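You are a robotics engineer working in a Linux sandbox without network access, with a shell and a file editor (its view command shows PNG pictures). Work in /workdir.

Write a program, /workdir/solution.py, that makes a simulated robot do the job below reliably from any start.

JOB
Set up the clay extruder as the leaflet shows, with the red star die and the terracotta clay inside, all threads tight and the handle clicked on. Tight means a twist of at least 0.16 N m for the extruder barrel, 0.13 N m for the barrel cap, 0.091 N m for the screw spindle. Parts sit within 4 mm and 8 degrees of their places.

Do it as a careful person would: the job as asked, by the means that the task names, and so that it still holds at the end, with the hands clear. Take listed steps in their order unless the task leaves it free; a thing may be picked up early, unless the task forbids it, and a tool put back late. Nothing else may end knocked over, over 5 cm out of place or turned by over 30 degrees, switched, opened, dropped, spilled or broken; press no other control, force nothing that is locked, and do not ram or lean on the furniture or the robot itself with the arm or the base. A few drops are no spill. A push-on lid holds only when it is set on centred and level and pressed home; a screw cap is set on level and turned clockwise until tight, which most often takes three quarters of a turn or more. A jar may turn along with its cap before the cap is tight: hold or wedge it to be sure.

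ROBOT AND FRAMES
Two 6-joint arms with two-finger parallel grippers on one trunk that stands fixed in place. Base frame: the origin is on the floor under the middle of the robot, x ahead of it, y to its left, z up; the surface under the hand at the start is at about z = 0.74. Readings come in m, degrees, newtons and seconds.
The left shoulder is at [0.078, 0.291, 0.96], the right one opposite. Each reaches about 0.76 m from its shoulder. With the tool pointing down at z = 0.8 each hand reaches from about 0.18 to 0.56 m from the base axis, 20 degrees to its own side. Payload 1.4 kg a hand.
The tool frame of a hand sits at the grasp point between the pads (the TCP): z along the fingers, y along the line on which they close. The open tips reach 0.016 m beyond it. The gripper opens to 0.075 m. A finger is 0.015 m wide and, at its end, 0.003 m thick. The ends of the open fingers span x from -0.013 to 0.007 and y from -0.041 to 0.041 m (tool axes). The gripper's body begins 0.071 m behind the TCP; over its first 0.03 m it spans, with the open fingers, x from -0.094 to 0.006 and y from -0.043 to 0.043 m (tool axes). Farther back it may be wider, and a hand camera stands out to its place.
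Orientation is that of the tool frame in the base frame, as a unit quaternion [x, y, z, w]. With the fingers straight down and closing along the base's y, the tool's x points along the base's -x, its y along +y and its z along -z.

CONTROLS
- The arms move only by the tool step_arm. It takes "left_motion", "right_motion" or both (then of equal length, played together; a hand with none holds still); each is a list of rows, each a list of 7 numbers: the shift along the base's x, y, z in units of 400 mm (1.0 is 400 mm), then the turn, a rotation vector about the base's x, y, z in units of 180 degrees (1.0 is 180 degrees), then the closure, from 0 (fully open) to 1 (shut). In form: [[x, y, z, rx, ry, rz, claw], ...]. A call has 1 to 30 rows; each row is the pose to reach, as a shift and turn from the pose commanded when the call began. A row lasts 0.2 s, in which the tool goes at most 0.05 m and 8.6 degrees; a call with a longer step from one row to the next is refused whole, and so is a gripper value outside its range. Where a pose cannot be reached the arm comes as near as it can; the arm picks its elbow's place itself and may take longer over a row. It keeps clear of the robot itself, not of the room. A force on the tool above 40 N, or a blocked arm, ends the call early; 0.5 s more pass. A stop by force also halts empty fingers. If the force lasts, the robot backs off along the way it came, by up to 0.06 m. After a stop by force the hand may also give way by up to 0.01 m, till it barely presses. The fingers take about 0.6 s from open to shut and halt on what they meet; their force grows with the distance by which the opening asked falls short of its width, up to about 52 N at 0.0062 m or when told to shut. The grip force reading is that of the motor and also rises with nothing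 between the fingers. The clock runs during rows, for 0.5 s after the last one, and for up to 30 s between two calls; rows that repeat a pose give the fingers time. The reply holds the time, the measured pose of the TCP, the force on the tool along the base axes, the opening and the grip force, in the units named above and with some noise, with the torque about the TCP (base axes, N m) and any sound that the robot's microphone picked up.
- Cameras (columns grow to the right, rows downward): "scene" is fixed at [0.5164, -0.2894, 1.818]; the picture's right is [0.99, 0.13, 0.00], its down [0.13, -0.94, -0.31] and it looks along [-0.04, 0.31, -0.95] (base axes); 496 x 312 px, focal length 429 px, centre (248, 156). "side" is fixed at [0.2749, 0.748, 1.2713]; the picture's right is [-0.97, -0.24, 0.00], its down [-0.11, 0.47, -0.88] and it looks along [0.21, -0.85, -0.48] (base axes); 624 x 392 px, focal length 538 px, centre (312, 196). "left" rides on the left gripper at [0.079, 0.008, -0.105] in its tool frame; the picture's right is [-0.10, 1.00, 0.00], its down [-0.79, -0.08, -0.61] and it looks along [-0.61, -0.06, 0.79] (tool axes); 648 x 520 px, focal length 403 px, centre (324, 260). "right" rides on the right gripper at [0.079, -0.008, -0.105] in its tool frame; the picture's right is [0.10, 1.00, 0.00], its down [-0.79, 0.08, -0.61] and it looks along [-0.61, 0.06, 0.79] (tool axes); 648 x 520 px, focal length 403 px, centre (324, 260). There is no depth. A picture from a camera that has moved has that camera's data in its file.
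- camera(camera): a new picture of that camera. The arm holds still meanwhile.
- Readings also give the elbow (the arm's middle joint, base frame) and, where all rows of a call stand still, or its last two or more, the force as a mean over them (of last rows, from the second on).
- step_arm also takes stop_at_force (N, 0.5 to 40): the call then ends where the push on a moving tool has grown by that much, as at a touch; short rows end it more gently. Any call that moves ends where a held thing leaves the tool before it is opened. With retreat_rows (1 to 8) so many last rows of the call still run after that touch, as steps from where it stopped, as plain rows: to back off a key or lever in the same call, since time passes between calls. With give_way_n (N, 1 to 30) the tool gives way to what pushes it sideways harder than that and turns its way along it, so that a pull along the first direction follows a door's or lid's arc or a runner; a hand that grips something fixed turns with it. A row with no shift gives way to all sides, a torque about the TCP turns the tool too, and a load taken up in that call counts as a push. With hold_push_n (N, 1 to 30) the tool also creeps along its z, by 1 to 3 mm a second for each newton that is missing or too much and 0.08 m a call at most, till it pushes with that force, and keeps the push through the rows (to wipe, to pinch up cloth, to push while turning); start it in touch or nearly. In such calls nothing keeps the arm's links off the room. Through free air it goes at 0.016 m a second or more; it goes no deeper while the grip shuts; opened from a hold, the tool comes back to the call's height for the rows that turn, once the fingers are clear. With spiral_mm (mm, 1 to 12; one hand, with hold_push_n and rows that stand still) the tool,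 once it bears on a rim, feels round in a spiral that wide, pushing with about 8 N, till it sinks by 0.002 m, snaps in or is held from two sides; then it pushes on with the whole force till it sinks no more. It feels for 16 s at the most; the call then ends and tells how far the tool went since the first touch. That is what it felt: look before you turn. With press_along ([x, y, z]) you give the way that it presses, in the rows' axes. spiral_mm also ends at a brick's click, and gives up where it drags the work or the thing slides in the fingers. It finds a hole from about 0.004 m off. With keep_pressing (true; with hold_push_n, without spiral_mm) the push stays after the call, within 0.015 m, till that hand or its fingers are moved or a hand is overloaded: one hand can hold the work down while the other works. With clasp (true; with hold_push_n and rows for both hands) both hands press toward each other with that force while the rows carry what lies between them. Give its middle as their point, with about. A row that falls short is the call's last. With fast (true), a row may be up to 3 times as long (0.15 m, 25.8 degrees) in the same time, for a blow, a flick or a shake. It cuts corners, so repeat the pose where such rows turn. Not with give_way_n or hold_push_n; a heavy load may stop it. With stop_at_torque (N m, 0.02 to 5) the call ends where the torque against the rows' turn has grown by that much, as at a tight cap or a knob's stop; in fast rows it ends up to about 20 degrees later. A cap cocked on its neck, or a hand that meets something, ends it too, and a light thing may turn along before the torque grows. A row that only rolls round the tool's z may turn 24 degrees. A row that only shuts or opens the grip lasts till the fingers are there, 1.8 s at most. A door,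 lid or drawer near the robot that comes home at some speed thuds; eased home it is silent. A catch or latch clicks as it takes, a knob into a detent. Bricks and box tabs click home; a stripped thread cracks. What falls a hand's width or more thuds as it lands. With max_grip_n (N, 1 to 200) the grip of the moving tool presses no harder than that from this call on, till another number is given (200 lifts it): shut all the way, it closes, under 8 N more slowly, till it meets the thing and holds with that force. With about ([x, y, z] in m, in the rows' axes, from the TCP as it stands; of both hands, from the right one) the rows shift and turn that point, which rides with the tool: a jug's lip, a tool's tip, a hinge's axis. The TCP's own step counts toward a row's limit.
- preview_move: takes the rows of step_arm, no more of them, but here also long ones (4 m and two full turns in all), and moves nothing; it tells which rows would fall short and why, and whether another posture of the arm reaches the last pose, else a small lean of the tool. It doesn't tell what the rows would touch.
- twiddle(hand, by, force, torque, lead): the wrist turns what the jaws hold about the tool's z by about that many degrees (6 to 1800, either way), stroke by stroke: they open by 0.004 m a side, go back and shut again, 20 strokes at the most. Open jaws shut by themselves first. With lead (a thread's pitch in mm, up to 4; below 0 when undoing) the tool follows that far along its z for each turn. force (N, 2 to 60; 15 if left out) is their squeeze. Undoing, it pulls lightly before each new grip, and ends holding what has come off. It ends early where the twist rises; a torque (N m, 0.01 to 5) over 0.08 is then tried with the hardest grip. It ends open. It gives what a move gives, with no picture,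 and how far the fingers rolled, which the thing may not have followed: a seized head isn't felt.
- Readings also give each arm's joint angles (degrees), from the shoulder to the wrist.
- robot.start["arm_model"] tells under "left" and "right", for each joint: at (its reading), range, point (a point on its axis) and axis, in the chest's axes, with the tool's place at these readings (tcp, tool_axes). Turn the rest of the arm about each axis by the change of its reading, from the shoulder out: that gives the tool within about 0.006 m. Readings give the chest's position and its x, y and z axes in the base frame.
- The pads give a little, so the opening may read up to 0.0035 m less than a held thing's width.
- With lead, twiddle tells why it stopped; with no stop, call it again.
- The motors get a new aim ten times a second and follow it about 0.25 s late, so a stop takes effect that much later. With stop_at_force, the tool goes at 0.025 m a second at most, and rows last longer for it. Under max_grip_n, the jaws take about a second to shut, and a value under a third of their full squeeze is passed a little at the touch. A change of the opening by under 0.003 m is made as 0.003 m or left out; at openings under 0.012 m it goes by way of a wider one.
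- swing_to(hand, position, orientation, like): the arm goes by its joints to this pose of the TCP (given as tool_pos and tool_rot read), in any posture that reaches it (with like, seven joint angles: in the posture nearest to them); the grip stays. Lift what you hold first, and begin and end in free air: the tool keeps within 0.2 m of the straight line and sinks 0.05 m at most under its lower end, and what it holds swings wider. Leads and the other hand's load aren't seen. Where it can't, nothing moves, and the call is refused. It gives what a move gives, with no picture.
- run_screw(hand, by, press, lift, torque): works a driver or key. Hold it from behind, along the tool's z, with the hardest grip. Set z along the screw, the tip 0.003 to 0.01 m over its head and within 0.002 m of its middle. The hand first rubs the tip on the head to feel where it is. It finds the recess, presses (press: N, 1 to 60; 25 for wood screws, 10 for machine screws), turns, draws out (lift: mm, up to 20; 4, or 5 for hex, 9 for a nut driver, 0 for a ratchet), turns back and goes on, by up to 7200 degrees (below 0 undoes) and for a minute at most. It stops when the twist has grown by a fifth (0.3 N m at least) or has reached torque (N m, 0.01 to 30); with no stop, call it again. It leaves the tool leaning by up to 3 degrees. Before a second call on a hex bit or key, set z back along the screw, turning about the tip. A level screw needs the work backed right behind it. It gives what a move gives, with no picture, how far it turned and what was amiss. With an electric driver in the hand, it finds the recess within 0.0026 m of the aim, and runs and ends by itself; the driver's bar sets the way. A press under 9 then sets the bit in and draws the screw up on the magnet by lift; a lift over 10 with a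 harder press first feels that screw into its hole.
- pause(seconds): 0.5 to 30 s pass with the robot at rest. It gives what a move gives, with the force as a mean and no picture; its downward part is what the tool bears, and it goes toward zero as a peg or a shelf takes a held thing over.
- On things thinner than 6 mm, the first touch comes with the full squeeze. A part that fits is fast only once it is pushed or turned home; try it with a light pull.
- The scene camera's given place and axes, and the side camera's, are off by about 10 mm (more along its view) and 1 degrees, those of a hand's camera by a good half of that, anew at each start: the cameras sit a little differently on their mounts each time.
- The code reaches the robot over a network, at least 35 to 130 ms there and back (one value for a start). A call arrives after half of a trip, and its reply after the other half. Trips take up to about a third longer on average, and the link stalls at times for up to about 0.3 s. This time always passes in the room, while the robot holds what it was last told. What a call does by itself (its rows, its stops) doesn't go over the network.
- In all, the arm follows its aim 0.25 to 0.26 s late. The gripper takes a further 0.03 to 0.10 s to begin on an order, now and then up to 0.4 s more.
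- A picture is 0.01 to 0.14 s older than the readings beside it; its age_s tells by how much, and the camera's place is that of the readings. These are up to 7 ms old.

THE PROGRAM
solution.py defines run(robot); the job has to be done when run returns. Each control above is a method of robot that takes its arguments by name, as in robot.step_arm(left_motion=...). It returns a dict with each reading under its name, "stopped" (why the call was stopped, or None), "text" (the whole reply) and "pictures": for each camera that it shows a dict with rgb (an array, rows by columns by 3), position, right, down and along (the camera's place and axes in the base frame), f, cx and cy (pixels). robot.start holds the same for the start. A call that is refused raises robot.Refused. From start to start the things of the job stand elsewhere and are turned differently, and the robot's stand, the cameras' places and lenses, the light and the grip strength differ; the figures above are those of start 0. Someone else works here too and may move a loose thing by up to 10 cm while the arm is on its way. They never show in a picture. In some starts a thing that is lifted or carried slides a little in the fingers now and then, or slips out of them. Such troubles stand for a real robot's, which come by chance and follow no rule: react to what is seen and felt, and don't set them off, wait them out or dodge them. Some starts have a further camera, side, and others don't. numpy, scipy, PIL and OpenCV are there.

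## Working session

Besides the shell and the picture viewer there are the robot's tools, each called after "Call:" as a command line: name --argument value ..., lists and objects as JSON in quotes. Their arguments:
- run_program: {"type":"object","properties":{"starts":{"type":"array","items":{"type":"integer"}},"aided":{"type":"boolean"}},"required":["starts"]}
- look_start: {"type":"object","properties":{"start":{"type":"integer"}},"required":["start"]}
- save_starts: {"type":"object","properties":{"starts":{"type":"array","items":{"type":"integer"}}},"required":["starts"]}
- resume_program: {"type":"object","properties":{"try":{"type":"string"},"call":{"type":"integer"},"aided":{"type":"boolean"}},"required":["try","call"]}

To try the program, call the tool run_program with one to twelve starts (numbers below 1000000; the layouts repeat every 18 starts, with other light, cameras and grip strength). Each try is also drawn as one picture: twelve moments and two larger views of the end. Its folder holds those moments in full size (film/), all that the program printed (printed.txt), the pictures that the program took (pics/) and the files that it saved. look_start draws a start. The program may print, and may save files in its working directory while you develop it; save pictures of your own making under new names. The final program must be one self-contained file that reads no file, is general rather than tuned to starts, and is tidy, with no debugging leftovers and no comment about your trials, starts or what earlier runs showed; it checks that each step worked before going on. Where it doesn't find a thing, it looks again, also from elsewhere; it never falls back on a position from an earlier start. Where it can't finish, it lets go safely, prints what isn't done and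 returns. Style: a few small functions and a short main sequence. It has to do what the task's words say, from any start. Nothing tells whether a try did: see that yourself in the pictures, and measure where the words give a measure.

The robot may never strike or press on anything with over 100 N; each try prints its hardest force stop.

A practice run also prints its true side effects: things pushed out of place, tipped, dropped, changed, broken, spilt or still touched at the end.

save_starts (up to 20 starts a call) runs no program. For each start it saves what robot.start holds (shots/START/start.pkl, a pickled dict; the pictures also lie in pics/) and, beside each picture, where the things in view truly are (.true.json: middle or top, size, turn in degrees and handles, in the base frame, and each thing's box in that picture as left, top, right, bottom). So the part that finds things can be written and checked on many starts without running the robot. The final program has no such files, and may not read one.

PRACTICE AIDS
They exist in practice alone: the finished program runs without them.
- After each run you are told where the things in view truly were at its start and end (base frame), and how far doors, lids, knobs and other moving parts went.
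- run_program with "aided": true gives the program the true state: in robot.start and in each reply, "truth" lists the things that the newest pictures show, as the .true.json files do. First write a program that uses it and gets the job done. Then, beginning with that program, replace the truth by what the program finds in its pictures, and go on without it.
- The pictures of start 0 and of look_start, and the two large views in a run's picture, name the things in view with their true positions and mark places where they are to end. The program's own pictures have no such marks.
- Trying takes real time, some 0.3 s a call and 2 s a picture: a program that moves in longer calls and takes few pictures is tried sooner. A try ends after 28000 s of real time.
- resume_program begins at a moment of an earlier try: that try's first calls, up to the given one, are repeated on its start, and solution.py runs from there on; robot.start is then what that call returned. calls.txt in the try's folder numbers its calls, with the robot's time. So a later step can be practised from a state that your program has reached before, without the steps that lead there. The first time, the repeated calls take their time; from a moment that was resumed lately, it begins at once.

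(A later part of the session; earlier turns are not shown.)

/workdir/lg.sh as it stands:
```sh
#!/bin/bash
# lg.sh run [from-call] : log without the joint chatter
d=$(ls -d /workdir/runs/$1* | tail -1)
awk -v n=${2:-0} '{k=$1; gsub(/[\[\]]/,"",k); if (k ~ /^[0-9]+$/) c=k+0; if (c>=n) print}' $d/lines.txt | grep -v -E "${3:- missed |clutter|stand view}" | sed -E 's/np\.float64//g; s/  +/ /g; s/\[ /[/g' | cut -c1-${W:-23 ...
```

Call:
run_program --starts '[143,144,145,146]' --aided true

```text
start 143: the program ran to its end; ended at 2160 s after 1155 calls; force stops 0; side effects: none; picture: runs/031_start143/film.png
truly, at the start (base frame, m): star die middle [0.393, 0.163, 0.746], turned -112.0 degrees; terracotta clay roll middle [0.325, 0.252, 0.765], turned 35.0 degrees; brass piston middle [0.39, -0.022, 0.751], turned -6.0 degrees; extruder barrel middle [0.623, 0.299, 0.759], turned 3.0 degrees; barrel cap middle [0.34, 0.108, 0.751], turned 170.0 degrees; screw spindle middle [0.662, 0.097, 0.753], turned -25.0 degrees; tee handle middle [0.441, -0.144, 0.752], turned 157.0 degrees; square die middle [0.475, 0.28, 0.746], turned -70.0 degrees; strap die middle [0.475, 0.34, 0.746], turned -70.0 degrees; stamper channel middle [0.48, -0.491, 0.762], turned -86.0 degrees; extruder stand middle [0.512, 0.1, 0.773], turned -90.0 degrees; letter e block middle [0.555, -0.46, 0.754], turned -90.0 degrees; letter a block middle [0.555, -0.52, 0.754], turned 86.0 degrees; spindle block middle [0.55, -0.025, 0.755], turned -90.0 degrees; stamper cradle middle [0.495, -0.7, 0.755], turned -90.0 degrees
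truly, at the end (base frame, m): star die middle [0.51, 0.1, 0.808], turned -61.0 degrees; terracotta clay roll middle [0.51, 0.1, 0.84], turned 134.0 degrees; brass piston middle [0.511, 0.1, 0.876], turned -31.0 degrees; extruder barrel middle [0.51, 0.1, 0.845], turned -63.0 degrees; barrel cap middle [0.51, 0.1, 0.893], turned 176.0 degrees; screw spindle middle [0.51, 0.1, 0.928], turned 144.0 degrees; tee handle middle [0.51, 0.1, 0.968], turned 156.0 degrees; stamper channel middle [0.48, -0.491, 0.762], turned -86.0 degrees; strap die middle [0.475, 0.34, 0.746], turned -70.0 degrees; square die middle [0.475, 0.28, 0.746], turned -70.0 degrees; letter e block middle [0.555, -0.46, 0.754], turned -90.0 degrees; letter a block middle [0.555, -0.52, 0.754], turned 86.0 degrees; stamper cradle middle [0.495, -0.7, 0.755], turned -90.0 degrees; extruder stand middle [0.513, 0.1, 0.773], turned -90.0 degrees
Setback: dropped
Setback: stopped in row 6 (left hand): the held thing left the tool; the commanded pose is now the measured one
Setback: dropped
Setback: dropped
Setback: dropped
Setback: the cap does not go in
Setback: the fingers missed the spindle
Setback: the fingers missed the spindle
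Setback: the spindle is not to be made out
Setback: the fingers missed the spindle
Setback: dropped
The extruder is set up.

start 144: the program ran to its end; ended at 1731 s after 931 calls; force stops 0; side effects: none; picture: runs/031_start144/film.png
truly, at the start (base frame, m): star die middle [0.417, 0.231, 0.746], turned 12.0 degrees; terracotta clay roll middle [0.62, 0.171, 0.765], turned -174.0 degrees; brass piston middle [0.517, -0.14, 0.751], turned -46.0 degrees; extruder barrel middle [0.594, 0.253, 0.759], turned -176.0 degrees; barrel cap middle [0.617, -0.208, 0.751], turned -57.0 degrees; screw spindle middle [0.43, -0.179, 0.753], turned -119.0 degrees; tee handle middle [0.375, 0.129, 0.752], turned 101.0 degrees; square die middle [0.475, 0.23, 0.746], turned -70.0 degrees; strap die middle [0.475, 0.29, 0.746], turned -70.0 degrees; spindle block middle [0.55, -0.075, 0.755], turned -90.0 degrees; extruder stand middle [0.512, 0.05, 0.773], turned -90.0 degrees; stamper channel middle [0.48, -0.541, 0.762], turned -86.0 degrees; letter e block middle [0.555, -0.51, 0.754], turned -90.0 degrees
truly, at the end (base frame, m): star die middle [0.51, 0.05, 0.808], turned -32.0 degrees; terracotta clay roll middle [0.51, 0.051, 0.84], turned 102.0 degrees; brass piston middle [0.511, 0.05, 0.876], turned 120.0 degrees; extruder barrel middle [0.51, 0.05, 0.845], turned 88.0 degrees; barrel cap middle [0.421, 0.028, 0.759], turned 17.0 degrees; screw spindle middle [0.43, -0.179, 0.753], turned -119.0 degrees; tee handle middle [0.375, 0.129, 0.752], turned 101.0 degrees; strap die middle [0.475, 0.29, 0.746], turned -70.0 degrees; stamper channel middle [0.48, -0.541, 0.762], turned -86.0 degrees; square die middle [0.475, 0.23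, 0.746], turned -70.0 degrees; letter e block middle [0.555, -0.51, 0.754], turned -90.0 degrees; letter a block middle [0.555, -0.57, 0.754], turned 86.0 degrees
Setback: dropped
Setback: stopped in row 7 (left hand): the held thing left the tool; the commanded pose is now the measured one
Setback: dropped
Setback: dropped
Setback: dropped
Setback: the cap does not go in
Setback: the fingers missed the cap
Setback: the fingers missed the cap
Setback: the fingers missed the cap
Setback: the cap does not go in
Setback: the left arm fell short
Setback: the cap does not go in
Setback: the left arm fell short
Not built in: cap, spindle, handle

start 145: the program ran to its end; ended at 1526 s after 843 calls; force stops 0; side effects: none; picture: runs/031_start145/film.png
truly, at the start (base frame, m): star die middle [0.502, -0.171, 0.746], turned -18.0 degrees; terracotta clay roll middle [0.679, 0.133, 0.765], turned 135.0 degrees; brass piston middle [0.582, 0.215, 0.751], turned 153.0 degrees; extruder barrel middle [0.481, 0.344, 0.759], turned 159.0 degrees; barrel cap middle [0.516, -0.096, 0.751], turned 166.0 degrees; screw spindle middle [0.68, -0.121, 0.753], turned -149.0 degrees; tee handle middle [0.45, 0.037, 0.752], turned 65.0 degrees; stamper channel middle [0.53, -0.541, 0.762], turned -86.0 degrees; strap die middle [0.525, 0.29, 0.746], turned -70.0 degrees; square die middle [0.525, 0.23, 0.746], turned -70.0 degrees; letter e block middle [0.605, -0.51, 0.754], turned -90.0 degrees; letter a block middle [0.605, -0.57, 0.754], turned 86.0 degrees
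truly, at the end (base frame, m): star die middle [0.56, 0.05, 0.808], turned 65.0 degrees; terracotta clay roll middle [0.559, 0.049, 0.84], turned -178.0 degrees; brass piston middle [0.56, 0.05, 0.876], turned 37.0 degrees; extruder barrel middle [0.56, 0.05, 0.845], turned -157.0 degrees; barrel cap middle [0.562, 0.045, 0.903], turned 101.0 degrees; screw spindle middle [0.68, -0.121, 0.753], turned -149.0 degrees; tee handle middle [0.45, 0.037, 0.752], turned 65.0 degrees; strap die middle [0.525, 0.29, 0.746], turned -70.0 degrees; stamper channel middle [0.53, -0.541, 0.762], turned -86.0 degrees; square die middle [0.525, 0.23, 0.746], turned -70.0 degrees; letter e block middle [0.605, -0.51, 0.754], turned -90.0 degrees; letter a block middle [0.605, -0.57, 0.754], turned 86.0 degrees
Setback: dropped
Setback: dropped
Setback: stopped in row 6 (left hand): the held thing left the tool; the commanded pose is now the measured one
Setback: dropped
Setback: stopped in row 6 (left hand): the held thing left the tool; the commanded pose is now the measured one
Setback: dropped
Setback: the cap is not in its place
Setback: the cap is not to be seen
Setback: the cap is not to be seen
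Setback: the cap is not to be seen
Setback: the cap is not to be seen
Setback: the cap is not to be seen
Setback: the cap is not to be seen
Not built in: cap, spindle, handle

start 146: the program ran to its end; ended at 1880 s after 966 calls; force stops 0; side effects: none; picture: runs/031_start146/film.png
truly, at the start (base frame, m): star die middle [0.484, 0.381, 0.746], turned 152.0 degrees; terracotta clay roll middle [0.382, 0.273, 0.765], turned -44.0 degrees; brass piston middle [0.721, 0.172, 0.751], turned -42.0 degrees; extruder barrel middle [0.629, 0.367, 0.759], turned 42.0 degrees; barrel cap middle [0.679, -0.062, 0.751], turned -166.0 degrees; screw spindle middle [0.447, 0.151, 0.753], turned 173.0 degrees; tee handle middle [0.447, 0.038, 0.752], turned -56.0 degrees; strap die middle [0.475, 0.49, 0.746], turned -70.0 degrees; square die middle [0.475, 0.43, 0.746], turned -70.0 degrees; spindle block middle [0.55, 0.125, 0.755], turned -90.0 degrees; stamper channel middle [0.48, -0.341, 0.762], turned -86.0 degrees; extruder stand middle [0.512, 0.25, 0.773], turned -90.0 degrees; letter e block middle [0.555, -0.31, 0.754], turned -90.0 degrees
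truly, at the end (base frame, m): star die middle [0.51, 0.25, 0.808], turned 30.0 degrees; terracotta clay roll middle [0.51, 0.251, 0.84], turned -45.0 degrees; brass piston middle [0.51, 0.25, 0.876], turned 133.0 degrees; extruder barrel middle [0.511, 0.25, 0.844], turned 155.0 degrees; barrel cap middle [0.511, 0.25, 0.893], turned -68.0 degrees; screw spindle middle [0.511, 0.25, 0.928], turned 17.0 degrees; tee handle middle [0.511, 0.25, 0.968], turned 174.0 degrees; stamper channel middle [0.48, -0.341, 0.762], turned -86.0 degrees; square die middle [0.475, 0.43, 0.746], turned -70.0 degrees; strap die middle [0.475, 0.49, 0.746], turned -70.0 degrees; stamper cradle middle [0.495, -0.55, 0.755], turned -90.0 degrees; letter a block middle [0.555, -0.37, 0.754], turned 86.0 degrees; extruder stand middle [0.513, 0.25, 0.773], turned -90.0 degrees; letter e block middle [0.555, -0.31, 0.754], turned -90.0 degrees
Setback: dropped
Setback: stopped in row 6 (left hand): the held thing left the tool; the commanded pose is now the measured one
Setback: dropped
Setback: dropped
Setback: dropped
Setback: the spindle is not where it was
Setback: dropped
The extruder is set up.
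```

```bash
cd /workdir; for s in 143 144; do echo == $s; W=170 ./lg.sh 031_start$s 0 ' missed \[|clutter|stand view|confirm|settle|probe|back t|stroke|post|fit |both|travel|sunk|landed|first|CHECK|\] stand|  miss|press' | awk '/PICK|DROP|SETBACK|EXAM|bore|gap|laid/{print; p=($0~/EXAM/); next} p{print; p=0}' | sed -E 's/Hold\(x=//; s/(width|twist|roll)=//g'; done
```

```text
== 143
[64] PICK die left 0.99 25 0, z=9.5, 25.6, 20, 0) 43 t 56.5
[71] gap 25.1
[74] DROP die [0.41 0.68 0.61] [358. 344. 780.]
[77] SETBACK dropped
[113] EXAMINED [0. -0. 1.]
[113] TRUTH die [364. 328. 746.] -14.0 0 model [353.9 333. 747.9]
[113] PICK die left 0.99 25 0, z=9.5, 25.6, 20, 0) 43 t 195.8
[118] gap 25.0
[141] PICK barrel left 1.0 120 0, z=56, 30, 35, 0) 47 t 237.5
[151] gap 29.1
[152] SETBACK stopped in row 6 (left hand): the held thing left the tool; the commanded pose is now the measured one
[189] EXAMINED [0.97 0.21 -0.09]
[189] TRUTH barrel [629. 262. 759.] -80.0 95 model [621.4 270.8 760. ]
[189] PICK barrel left 0.99 130 0, z=56, 30, 35, 0) 47 t 330.2
[197] gap 28.6
[204] laid [0.9 0.6 0.9 -0.1 -0. 0.6] [0.2, 0.6, 6.1]
[212] EXAMINED [0.49 -0.87 -0.09]
[212] TRUTH barrel [332. 392. 759.] -152.0 95 model [319.2 397.1 760.9]
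[212] PICK barrel left 0.89 60 0, z=56, 30, 35, 0) 47 t 374.4
[218] gap 28.7
[317] PICK clay left 0.97 25 0, z=39, 20, 20, 0) 37 t 595.0
[325] gap 19.6
[328] DROP clay [-0.45 0.78 0.43] [406. 409. 795.]
[331] SETBACK dropped
[367] EXAMINED [0.56 -0.83 0. ]
[367] TRUTH clay [431. 383. 750.] -146.0 90 model [419.9 389.6 750.6]
[367] PICK clay left 0.92 55 0, z=39, 20, 20, 0) 37 t 686.0
[374] gap 19.8
[395] PICK piston left 0.99 25 0, z=17.5, 21.4, 20, 0) 38 t 733.2
[405] gap 21.0
[408] DROP piston [-0.15 0.65 0.75] [339. 362. 792.]
[411] SETBACK dropped
[447] EXAMINED [0.96 0.28 -0. ]
[447] TRUTH piston [384. 367. 751.] 107.0 90 model [373.7 372.4 750.7]
[447] PICK piston left 1.0 105 0, z=17.5, 21.4, 20, 0) 38 t 829.4
[454] gap 21.0
[461] laid [-0. -0. 0.4 0.1 0.1 -0.3] [-0.3, 0.4, 6.7]
[469] EXAMINED [-0.04 -1. 0. ]
[469] TRUTH piston [368. 197. 751.] 0.0 90 model [359.3 200.6 750.6]
[469] PICK piston left 0.92 55 0, z=17.5, 21.4, 20, 0) 38 t 869.8
[475] gap 21.0
[497] PICK cap left 0.99 25 0, z=12, 38.8, 20, 0) 56 t 913.3
[504] gap 38.0
[507] DROP cap [0.85 -0.17 0.5 ] [321. 422. 798.]
[510] SETBACK dropped
[546] bore 0.44 -0.26
[546] bore 0.12 -0.33
[546] bore 0.75 0.1
[546] EXAMINED [-0.99 0.11 0. ]
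[546] TRUTH cap [355. 429. 759.] 83.0 90 model [344.5 435. 760.7]
[546] PICK cap left 0.98 -120 0, z=12, 38.8, 20, 0) 56 t 1001.1
[551] gap 38.0
[558] laid [-0.3 -1.2 -1. -0.1 -0.1 0.1] [-5.9, -1.5, 4.4]
[566] bore 0.16 -0.37
[566] bore 0.43 -0.07
[566] bore 0.13 0.38
[566] EXAMINED [0.01 -1. 0. ]
[566] TRUTH cap [368. 237. 759.] 172.0 93 model [358.8 241.5 759.1]
[566] PICK cap left 0.94 50 0, z=12, 38.8, 20, 0) 56 t 1044.2
[572] gap 37.8
[612] SETBACK the cap does not go in
[618] laid [1.6 -0.1 -0.3 -0.3 -0.8 0.4] [-5.7, 3.8, 4.5]
[656] bore 0.02 -0.37
[656] bore 0.78 -0.08
[656] bore 0.47 0.37
[656] EXAMINED [-0. 1. 0.]
[656] TRUTH cap [371. 234. 759.] 180.0 90 model [360.9 236.7 758.7]
[656] PICK cap left 0.93 50 0, z=12, 38.8, 20, 0) 56 t 1187.5
[661] gap 38.0
[770] PICK spindle left 0.7 -50 0, z=59, 26, 20, 0) 52 t 1412.1
[778] gap 29.5
[778] SETBACK the fingers missed the spindle
[807] PICK spindle left 0.6 -55 0, z=59, 26, 20, 0) 52 t 1462.8
[816] gap 28.8
[816] SETBACK the fingers missed the spindle
[847] SETBACK the spindle is not to be made out
[876] EXAMINED [-0.88 0.47 0. ]
[876] TRUTH spindle [657. 87. 753.] -118.0 90 model [652.2 93.9 752.3]
[876] PICK spindle left 0.7 -50 0, z=59, 26, 20, 0) 52 t 1604.1
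[884] gap 28.7
[884] SETBACK the fingers missed the spindle
[915] EXAMINED [-0.88 0.48 -0. ]
[915] TRUTH spindle [658. 87. 753.] -119.0 90 model [653.1 94.3 752.2]
[915] PICK spindle left 0.71 -55 0, z=59, 26, 20, 0) 43 t 1673.8
[924] gap 25.2
[932] laid [0.8 -0.4 0. -0.4 -0.2 -0. ] [-0.3, 0.0, 5.3]
[940] EXAMINED [0.08 1. -0. ]
[940] TRUTH spindle [368. 73. 751.] -170.0 79 model [360.1 77. 750.3]
[940] PICK spindle left 0.85 75 0, z=59, 26, 20, 0) 43 t 1728.2
[945] gap 25.5
[1061] PICK handle left 0.97 35 0, z=17, 22, 50, 0) 39 t 1999.2
[1070] gap 22.1
[1073] DROP handle [0.85 -0.4 0.33] [361. 403. 801.]
[1076] SETBACK dropped
[1112] EXAMINED [0. -0. 1.]
[1112] TRUTH handle [363. 409. 752.] 155.0 0 model [352.4 414.4 752.6]
[1112] PICK handle left 0.97 25 0, z=17, 22, 50, 0) 39 t 2089.6
[1117] gap 22.2
== 144
[64] PICK die left 0.99 25 0, z=9.5, 25.6, 20, 0) 43 t 58.1
[69] gap 25.0
[72] DROP die [0.51 0.58 0.64] [332. 336. 778.]
[75] SETBACK dropped
[111] EXAMINED [0. 0. 1.]
[111] TRUTH die [322. 335. 746.] 45.0 0 model [324. 329.1 747.1]
[111] PICK die left 0.97 25 0, z=9.5, 25.6, 20, 0) 43 t 197.4
[118] gap 24.0
[138] PICK barrel left 1.0 -60 0, z=56, 30, 35, 0) 47 t 236.1
[146] gap 28.8
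[149] SETBACK stopped in row 7 (left hand): the held thing left the tool; the commanded pose is now the measured one
[186] EXAMINED [-0.92 -0.37 -0.09]
[186] TRUTH barrel [531. 203. 759.] -70.0 95 model [528.7 190.8 759. ]
[186] PICK barrel left 0.98 -90 0, z=56, 30, 35, 0) 47 t 329.5
[192] gap 28.8
[199] laid [-1.2 0.5 -2.2 -0.1 0.2 0.1] [-0.1, -0.5, 4.5]
[207] EXAMINED [-0.02 1. -0.09]
[207] TRUTH barrel [320. 288. 759.] -178.0 95 model [322.1 281. 760.3]
[207] PICK barrel left 0.93 55 0, z=56, 30, 35, 0) 47 t 369.4
[212] gap 29.0
[312] PICK clay left 0.98 35 0, z=39, 20, 20, 0) 37 t 588.8
[319] gap 19.8
[322] DROP clay [0.69 0.69 0.23] [330. 259. 769.]
[325] SETBACK dropped
[361] EXAMINED [0.72 0.69 0. ]
[361] TRUTH clay [337. 291. 750.] 135.0 90 model [338.6 284.2 750.4]
[361] PICK clay left 0.95 60 0, z=39, 20, 20, 0) 37 t 681.1
[367] gap 20.0
[387] PICK piston left 0.93 50 0, z=17.5, 21.4, 20, 0) 38 t 722.3
[397] gap 20.8
[400] DROP piston [0.66 -0.75 0.06] [406. 425. 802.]
[403] SETBACK dropped
[439] EXAMINED [0.68 -0.73 -0. ]
[439] TRUTH piston [443. 386. 751.] -138.0 90 model [448.4 380.3 749. ]
[439] PICK piston left 0.91 60 0, z=17.5, 21.4, 20, 0) 38 t 822.8
[446] gap 21.0
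[467] PICK cap right 1.0 30 0, z=12, 38.8, 20, 0) 56 t 869.7
[475] gap 37.7
[482] laid [1.5 0.8 -0.9 0. -0. -0.3] [-0.4, 0.5, 7.0]
[484] PICK cap left 0.99 25 0, z=12, 38.8, 20, 0) 56 t 877.0
[491] gap 37.7
[494] DROP cap [-0.8 -0.41 0.43] [383. -17. 808.]
[497] SETBACK dropped
[536] bore 0.71 0.33
[536] bore 0.55 -0.13
[536] bore 0.39 -0.36
[536] EXAMINED [-0.99 -0.13 0. ]
[536] TRUTH cap [281. 46. 759.] 106.0 93 model [277.6 38.1 758. ]
[536] PICK cap right 0.97 -105 0, z=12, 38.8, 20, 0) 56 t 980.5
[543] gap 38.0
[550] laid [3.9 4.2 2.1 1.3 -0.6 0.1] [-1.8, -5.3, 4.3]
[558] bore 0.61 -0.02
[558] bore 0.07 0.41
[558] bore 0.04 0.41
[558] EXAMINED [0. -1. 0.]
[558] TRUTH cap [327. 14. 759.] -172.0 93 model [325.4 5.5 762.8]
[558] PICK cap left 0.88 75 0, z=12, 38.8, 20, 0) 56 t 1010.6
[566] gap 38.0
[608] SETBACK the cap does not go in
[615] laid [2.6 -1.3 -1.3 -0.5 -0.7 0.3] [-2.4, 1.3, 4.7]
[654] bore 0.44 -0.27
[654] bore 0.48 -0.27
[654] bore 0.5 0.18
[654] EXAMINED [0.01 1. -0. ]
[654] TRUTH cap [329. 12. 759.] -172.0 93 model [328.2 1.6 757.6]
[654] PICK cap left 0.65 60 0, z=12, 38.8, 20, 0) 66 t 1225.3
[662] gap 41.8
[662] SETBACK the fingers missed the cap
[697] bore 0.13 -0.28
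[697] bore 0.11 -0.26
[697] bore 0.67 0.17
[697] EXAMINED [0.02 1. -0. ]
[697] TRUTH cap [330. 11. 759.] -180.0 90 model [329.1 0.8 758.8]
[697] PICK cap left 0.65 60 0, z=12, 38.8, 20, 0) 66 t 1303.4
[702] gap 41.8
[702] SETBACK the fingers missed the cap
[737] bore 0.37 -0.28
[737] bore 0.41 -0.28
[737] bore 0.52 0.17
[737] EXAMINED [0.03 1. -0. ]
[737] TRUTH cap [332. 11. 759.] -172.0 93 model [331.9 1.7 758.8]
[737] PICK cap left 0.65 60 0, z=12, 38.8, 20, 0) 66 t 1376.5
[742] gap 42.0
[742] SETBACK the fingers missed the cap
[777] bore 0.41 -0.27
[777] bore 0.55 -0.26
[777] bore 0.45 0.18
[777] EXAMINED [-0.01 -1. 0. ]
[777] TRUTH cap [335. 11. 759.] -172.0 93 model [333.3 1.5 757.4]
[777] PICK cap left 0.88 75 0, z=12, 38.8, 20, 0) 56 t 1449.0
[786] gap 38.0
[826] SETBACK the cap does not go in
[834] laid [5.9 -4.9 -1.4 -1.1 -0.9 -1.1] [1.9, -1.8, 5.6]
[836] SETBACK the left arm fell short
[873] bore 0.75 -0.06
[873] bore 0.33 0.38
[873] bore 0.33 0.4
[873] EXAMINED [-0.02 -1. -0. ]
[873] TRUTH cap [340. 4. 759.] 179.0 90 model [340. -4.1 759.1]
[873] PICK cap left 0.88 75 0, z=12, 38.8, 20, 0) 56 t 1586.0
[881] gap 37.7
[923] SETBACK the cap does not go in
[926] SETBACK the left arm fell short
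```

```bash
cd /workdir; for s in 145 146; do echo == $s; W=170 ./lg.sh 031_start$s 0 ' missed \[|clutter|stand view|confirm|settle|probe|back t|stroke|post|fit |both|travel|sunk|landed|first|CHECK|\] stand|  miss|press' | awk '/PICK|DROP|SETBACK|EXAM|bore|gap|laid/{print; p=($0~/EXAM/); next} p{print; p=0}' | sed -E 's/Hold\(x=//; s/(width|twist|roll)=//g' | grep -v "not to be seen"; done; python3 - <<'E'
import glob,re
for f in sorted(glob.glob('/workdir/runs/0[23]*/lines.txt')):
    cur=None
    for l in open(f):
        m=re.search(r'PICK (\w+) (\w+) ([\d.]+) (-?\d+) Hold\(x=(-?\d+), z=([\d.]+), width=([\d.]+).*?\) (\d+)',l)
        if m: cur=m
        m=re.search(r'\]   gap ([\d.]+)',l)
        if m and cur and int(cur[8])>float(cur[7])+18: print(f[14:26],cur[1],cur[4],'z',cur[6],'w',cur[7],'open',cur[8],'gap',m[1]); cur=None
E
```

```text
== 145
[64] PICK die left 0.98 45 0, z=9.5, 25.6, 20, 0) 43 t 54.5
[73] gap 24.2
[76] DROP die [0.56 -0.78 0.27] [351. 316. 801.]
[79] SETBACK dropped
[115] EXAMINED [0. -0. 1.]
[115] TRUTH die [377. 295. 746.] 92.0 180 model [372.6 289.5 747.1]
[115] PICK die left 0.99 25 0, z=9.5, 25.6, 20, 0) 43 t 201.6
[120] gap 25.0
[140] PICK barrel left 0.99 -90 0, z=56, 30, 35, 0) 47 t 237.1
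[147] gap 29.3
[154] laid [-1.7 -0.6 -2.2 0. -0. -0.5] [-1.9, 1.8, 5.4]
[156] PICK barrel left 0.92 55 0, z=56, 30, 35, 0) 47 t 271.9
[164] gap 28.9
[277] PICK clay left 0.98 45 0, z=39, 20, 20, 0) 37 t 511.3
[289] gap 19.5
[292] DROP clay [0.72 0.6 0.34] [381. 166. 785.]
[295] SETBACK dropped
[331] EXAMINED [0.77 0.64 -0. ]
[331] TRUTH clay [406. 190. 750.] 131.0 90 model [399.4 182.1 750.5]
[331] PICK clay left 0.91 55 0, z=39, 20, 20, 0) 37 t 608.8
[338] gap 19.9
[358] PICK piston left 0.98 35 0, z=17.5, 21.4, 20, 0) 38 t 655.0
[365] gap 20.7
[366] SETBACK stopped in row 6 (left hand): the held thing left the tool; the commanded pose is now the measured one
[403] EXAMINED [0.06 -1. -0. ]
[403] TRUTH piston [581. 241. 751.] -175.0 90 model [577. 229.7 748.6]
[403] PICK piston left 0.72 75 0, z=17.5, 21.4, 20, 0) 38 t 739.3
[408] gap 21.1
[411] DROP piston [0.9 0.38 -0.22] [349. 197. 787.]
[414] SETBACK dropped
[450] EXAMINED [0. -0. 1.]
[450] TRUTH piston [324. 191. 751.] 85.0 0 model [317.9 182.9 751.5]
[450] PICK piston left 0.96 35 0, z=17.5, 21.4, 20, 0) 38 t 821.2
[456] gap 21.1
[457] SETBACK stopped in row 6 (left hand): the held thing left the tool; the commanded pose is now the measured one
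[494] EXAMINED [0.92 0.38 0. ]
[494] TRUTH piston [349. 202. 751.] 115.0 90 model [344.1 194.6 749.9]
[494] PICK piston left 0.95 55 0, z=17.5, 21.4, 20, 0) 38 t 899.8
[501] gap 21.1
[522] PICK cap left 0.97 40 0, z=12, 38.8, 20, 0) 56 t 940.2
[533] gap 37.8
[536] DROP cap [0.63 0.76 0.18] [355. 325. 797.]
[539] SETBACK dropped
[575] bore 0.69 0.92
[575] bore 0.58 0.91
[575] bore 0.56 0.91
[575] EXAMINED [-0. 0. -1.]
[575] TRUTH cap [405. 383. 751.] 43.0 180 model [402.6 378.6 749.4]
[575] PICK cap left 0.68 140 0, z=7, 38.8, 20, 0) 56 t 1036.5
[581] gap 37.4
[588] laid [-0.9 -0.2 -0.4 -0.6 -0.1 0. ] [-0.8, -2.3, 5.0]
[596] bore 0.16 -0.37
[596] bore 1.0 -0.13
[596] bore 0.56 0.34
[596] EXAMINED [-0. 1. 0.]
[596] TRUTH cap [371. 206. 759.] -171.0 93 model [365.8 197.4 757.1]
[596] PICK cap left 0.92 50 0, z=12, 38.8, 20, 0) 56 t 1077.9
[602] gap 37.8
[635] SETBACK the cap is not in its place
== 146
[64] PICK die left 0.96 25 0, z=9.5, 25.6, 20, 0) 43 t 56.7
[71] gap 24.8
[74] DROP die [-0.4 0.38 0.83] [330. 115. 805.]
[77] SETBACK dropped
[113] EXAMINED [0. 0. 1.]
[113] TRUTH die [394. 102. 746.] 15.0 180 model [396.4 102.3 747.5]
[113] PICK die left 0.99 25 0, z=9.5, 25.6, 20, 0) 43 t 198.4
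[119] gap 24.8
[142] PICK barrel left 0.71 130 0, z=56, 30, 35, 0) 56 t 241.4
[148] gap 28.4
[155] laid [-1.5 -2. 0.2 -0.5 0.5 0.2] [-5.1, 2.8, 5.4]
[157] PICK barrel left 0.94 55 0, z=56, 30, 35, 0) 47 t 277.2
[163] gap 28.7
[164] SETBACK stopped in row 6 (left hand): the held thing left the tool; the commanded pose is now the measured one
[201] EXAMINED [-0.1 -0.99 -0.09]
[201] TRUTH barrel [329. 134. 759.] -9.0 95 model [332.2 132.3 759.9]
[201] PICK barrel left 0.94 55 0, z=56, 30, 35, 0) 47 t 359.1
[207] gap 29.1
[304] PICK clay left 0.99 25 0, z=39, 20, 20, 0) 37 t 578.1
[312] gap 19.6
[315] DROP clay [0.5 0.74 0.45] [328. 222. 788.]
[318] SETBACK dropped
[354] EXAMINED [0.56 0.83 -0. ]
[354] TRUTH clay [345. 252. 750.] -33.0 90 model [346.5 252.7 751.8]
[354] PICK clay left 0.94 60 0, z=39, 20, 20, 0) 37 t 669.2
[362] gap 19.7
[382] PICK piston left 0.49 50 0, z=17.5, 21.4, 20, 0) 38 t 713.2
[391] gap 20.9
[395] DROP piston [0.39 -0.9 0.18] [356. 262. 804.]
[398] SETBACK dropped
[434] EXAMINED [0. 0. 1.]
[434] TRUTH piston [368. 228. 751.] 132.0 180 model [370.7 228.7 751.7]
[434] PICK piston left 0.99 25 0, z=17.5, 21.4, 20, 0) 38 t 820.0
[439] gap 21.1
[461] PICK cap right 0.83 45 0, z=12, 38.8, 20, 0) 56 t 863.6
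[471] gap 37.7
[478] laid [0.9 1. -0.1 0.4 -0.2 0. ] [-1.8, -3.4, 3.3]
[480] PICK cap left 0.99 25 0, z=12, 38.8, 20, 0) 56 t 869.8
[486] gap 37.9
[489] DROP cap [0.69 0.41 0.6 ] [382. 342. 776.]
[492] SETBACK dropped
[531] bore 0.0 0.92
[531] bore 0.0 0.92
[531] bore 0.0 0.92
[531] EXAMINED [-0. -0. 1.]
[531] TRUTH cap [363. 339. 751.] -83.0 0 model [366.2 340.8 750.8]
[531] PICK cap left 0.99 25 0, z=12, 38.8, 20, 0) 56 t 991.5
[539] gap 38.1
[650] PICK spindle left 0.73 105 0, z=59, 26, 20, 0) 43 t 1222.8
[657] gap 25.8
[664] laid [-1. 0.7 1.7 0.1 0.1 -0. ] [0.6, 0.3, 9.5]
[666] PICK spindle left 0.94 60 0, z=59, 26, 20, 0) 43 t 1257.0
[668] SETBACK the spindle is not where it was
[703] EXAMINED [0.02 -1. -0. ]
[703] TRUTH spindle [275. 121. 754.] -178.0 90 model [277.9 119. 753.6]
[703] PICK spindle left 0.95 55 0, z=59, 26, 20, 0) 43 t 1321.0
[712] gap 25.8
[823] PICK handle left 0.98 25 0, z=17, 22, 50, 0) 39 t 1584.5
[832] gap 22.1
[835] DROP handle [-0.6 0.02 0.8 ] [408. 109. 806.]
[838] SETBACK dropped
[874] EXAMINED [0. -0. -1.]
[874] TRUTH handle [494. 56. 752.] 24.0 180 model [496.4 54.1 752.1]
[874] PICK handle right 0.69 -135 0, z=11, 23, 50, 0) 40 t 1658.4
[884] gap 21.9
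[891] laid [-0.9 2.4 0.7 -0.3 -0.2 0.3] [-2.6, -5.9, 6.9]
[900] EXAMINED [-0. -0. -1.]
[900] TRUTH handle [362. 134. 752.] -26.0 180 model [364.6 133. 752.8]
[900] PICK handle left 0.7 -135 0, z=11, 23, 50, 0) 40 t 1749.1
[906] gap 21.8
[913] laid [1.4 -2.8 4.2 0.1 -0.1 -0. ] [-4.0, 4.9, 5.8]
[921] EXAMINED [0. 0. 1.]
[921] TRUTH handle [330. 67. 752.] 58.0 0 model [332.4 66. 753.7]
[921] PICK handle left 0.95 25 0, z=17, 22, 50, 0) 39 t 1800.5
[926] gap 21.9
028_start117 spindle 135 z 15 w 7.6 open 40 gap 6.5
028_start119 barrel 135 z 56 w 30 open 56 gap 28.7
028_start120 barrel -50 z 56 w 30 open 56 gap 28.6
028_start122 barrel 140 z 78 w 30 open 56 gap 28.5
028_start123 handle 50 z 17 w 22 open 48 gap 22.1
030_start127 handle 40 z 17 w 22 open 48 gap 22.3
030_start128 barrel 130 z 56 w 30 open 56 gap 28.5
030_start130 spindle -45 z 15 w 7.6 open 32 gap 6.5
030_start130 handle 45 z 17 w 22 open 48 gap 22.0
030_start139 handle 50 z 17 w 22 open 48 gap 22.1
031_start143 spindle -50 z 59 w 26 open 52 gap 29.5
031_start143 spindle -55 z 59 w 26 open 52 gap 28.8
031_start143 spindle -50 z 59 w 26 open 52 gap 28.7
031_start144 cap 60 z 12 w 38.8 open 66 gap 41.8
031_start144 cap 60 z 12 w 38.8 open 66 gap 41.8
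031_start144 cap 60 z 12 w 38.8 open 66 gap 42.0
031_start146 barrel 130 z 56 w 30 open 56 gap 28.4
```

```bash
cd /workdir && ls && wc -l src/*.py && cat build.py
```

```text
bak
build.py
cal_fits.pkl
ck_hover.pkl
closeups.pkl
collect.py
dev.py
e1.py
e2.py
e3.py
e4.py
e5.py
ed.py
kin0.py
kin1.py
lg.sh
lib0.py
m1.py
m10.py
m2.py
m3.py
m4.py
m5.py
m6.py
m7.py
m8.py
m9.py
mont.py
o.png
p1.py
p2.py
p3.py
p4.py
pics
plot.py
pv.py
rp.py
runs
shots
show.py
sights.pkl
sim.py
solution.py
src
stand_fits.pkl
start0
t_K.py
t_b.py
t_b2.py
t_b3.py
t_b4.py
t_body.py
t_body2.py
t_c1.py
t_c2.py
t_c3.py
t_c4.py
t_c5.py
t_cal.py
t_cl.py
t_col.py
t_crop.py
t_f1.py
t_f2.py
t_f3.py
t_fing.py
t_fing2.py
t_fr.py
t_g.py
t_g2.py
t_g3.py
t_g4.py
t_g5.py
t_geo.py
t_h.py
t_j.py
t_k2.py
t_kin.py
t_kp.py
t_l.py
t_lag.py
t_lay.py
t_m1.py
t_m2.py
t_ms.py
t_mv.py
t_p1.py
t_pic.py
t_plan.py
t_plan2.py
t_pnp.py
t_pr.py
t_prof.py
t_s1.py
t_s10.py
t_s2.py
t_s3.py
t_s4.py
t_s5.py
t_s6.py
t_s7.py
t_s8.py
t_s9.py
t_slip.py
t_sp.py
t_sp2.py
t_sp3.py
t_sp4.py
t_st.py
t_stand.py
t_sv.py
t_sv2.py
t_txt.py
t_w.py
t_w2.py
t_why.py
t_x1.py
t_x2.py
t_x3.py
tm.py
tr.py
two.sh
tx.py
v
vis0.py
zoom.py
  154 src/a_geom.py
  243 src/b_arm.py
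  222 src/c_view.py
   81 src/d_cal.py
   95 src/e_parts.py
   90 src/f_room.py
  111 src/g_plan.py
   40 src/h_cell.py
  129 src/i_finding.py
  145 src/j_handling.py
  259 src/k_building.py
   54 src/l_main.py
   60 src/x_dev.py
 1683 total
import glob,sys
src=''.join(open(f).read() for f in sorted(glob.glob('/workdir/src/[a-w]_*.py')))+open('/workdir/src/x_dev.py').read()
for f in sys.argv[1:]: src+='\n'+open(f).read()
compile(src,'solution.py','exec'); open('/workdir/solution.py','w').write(src)
```

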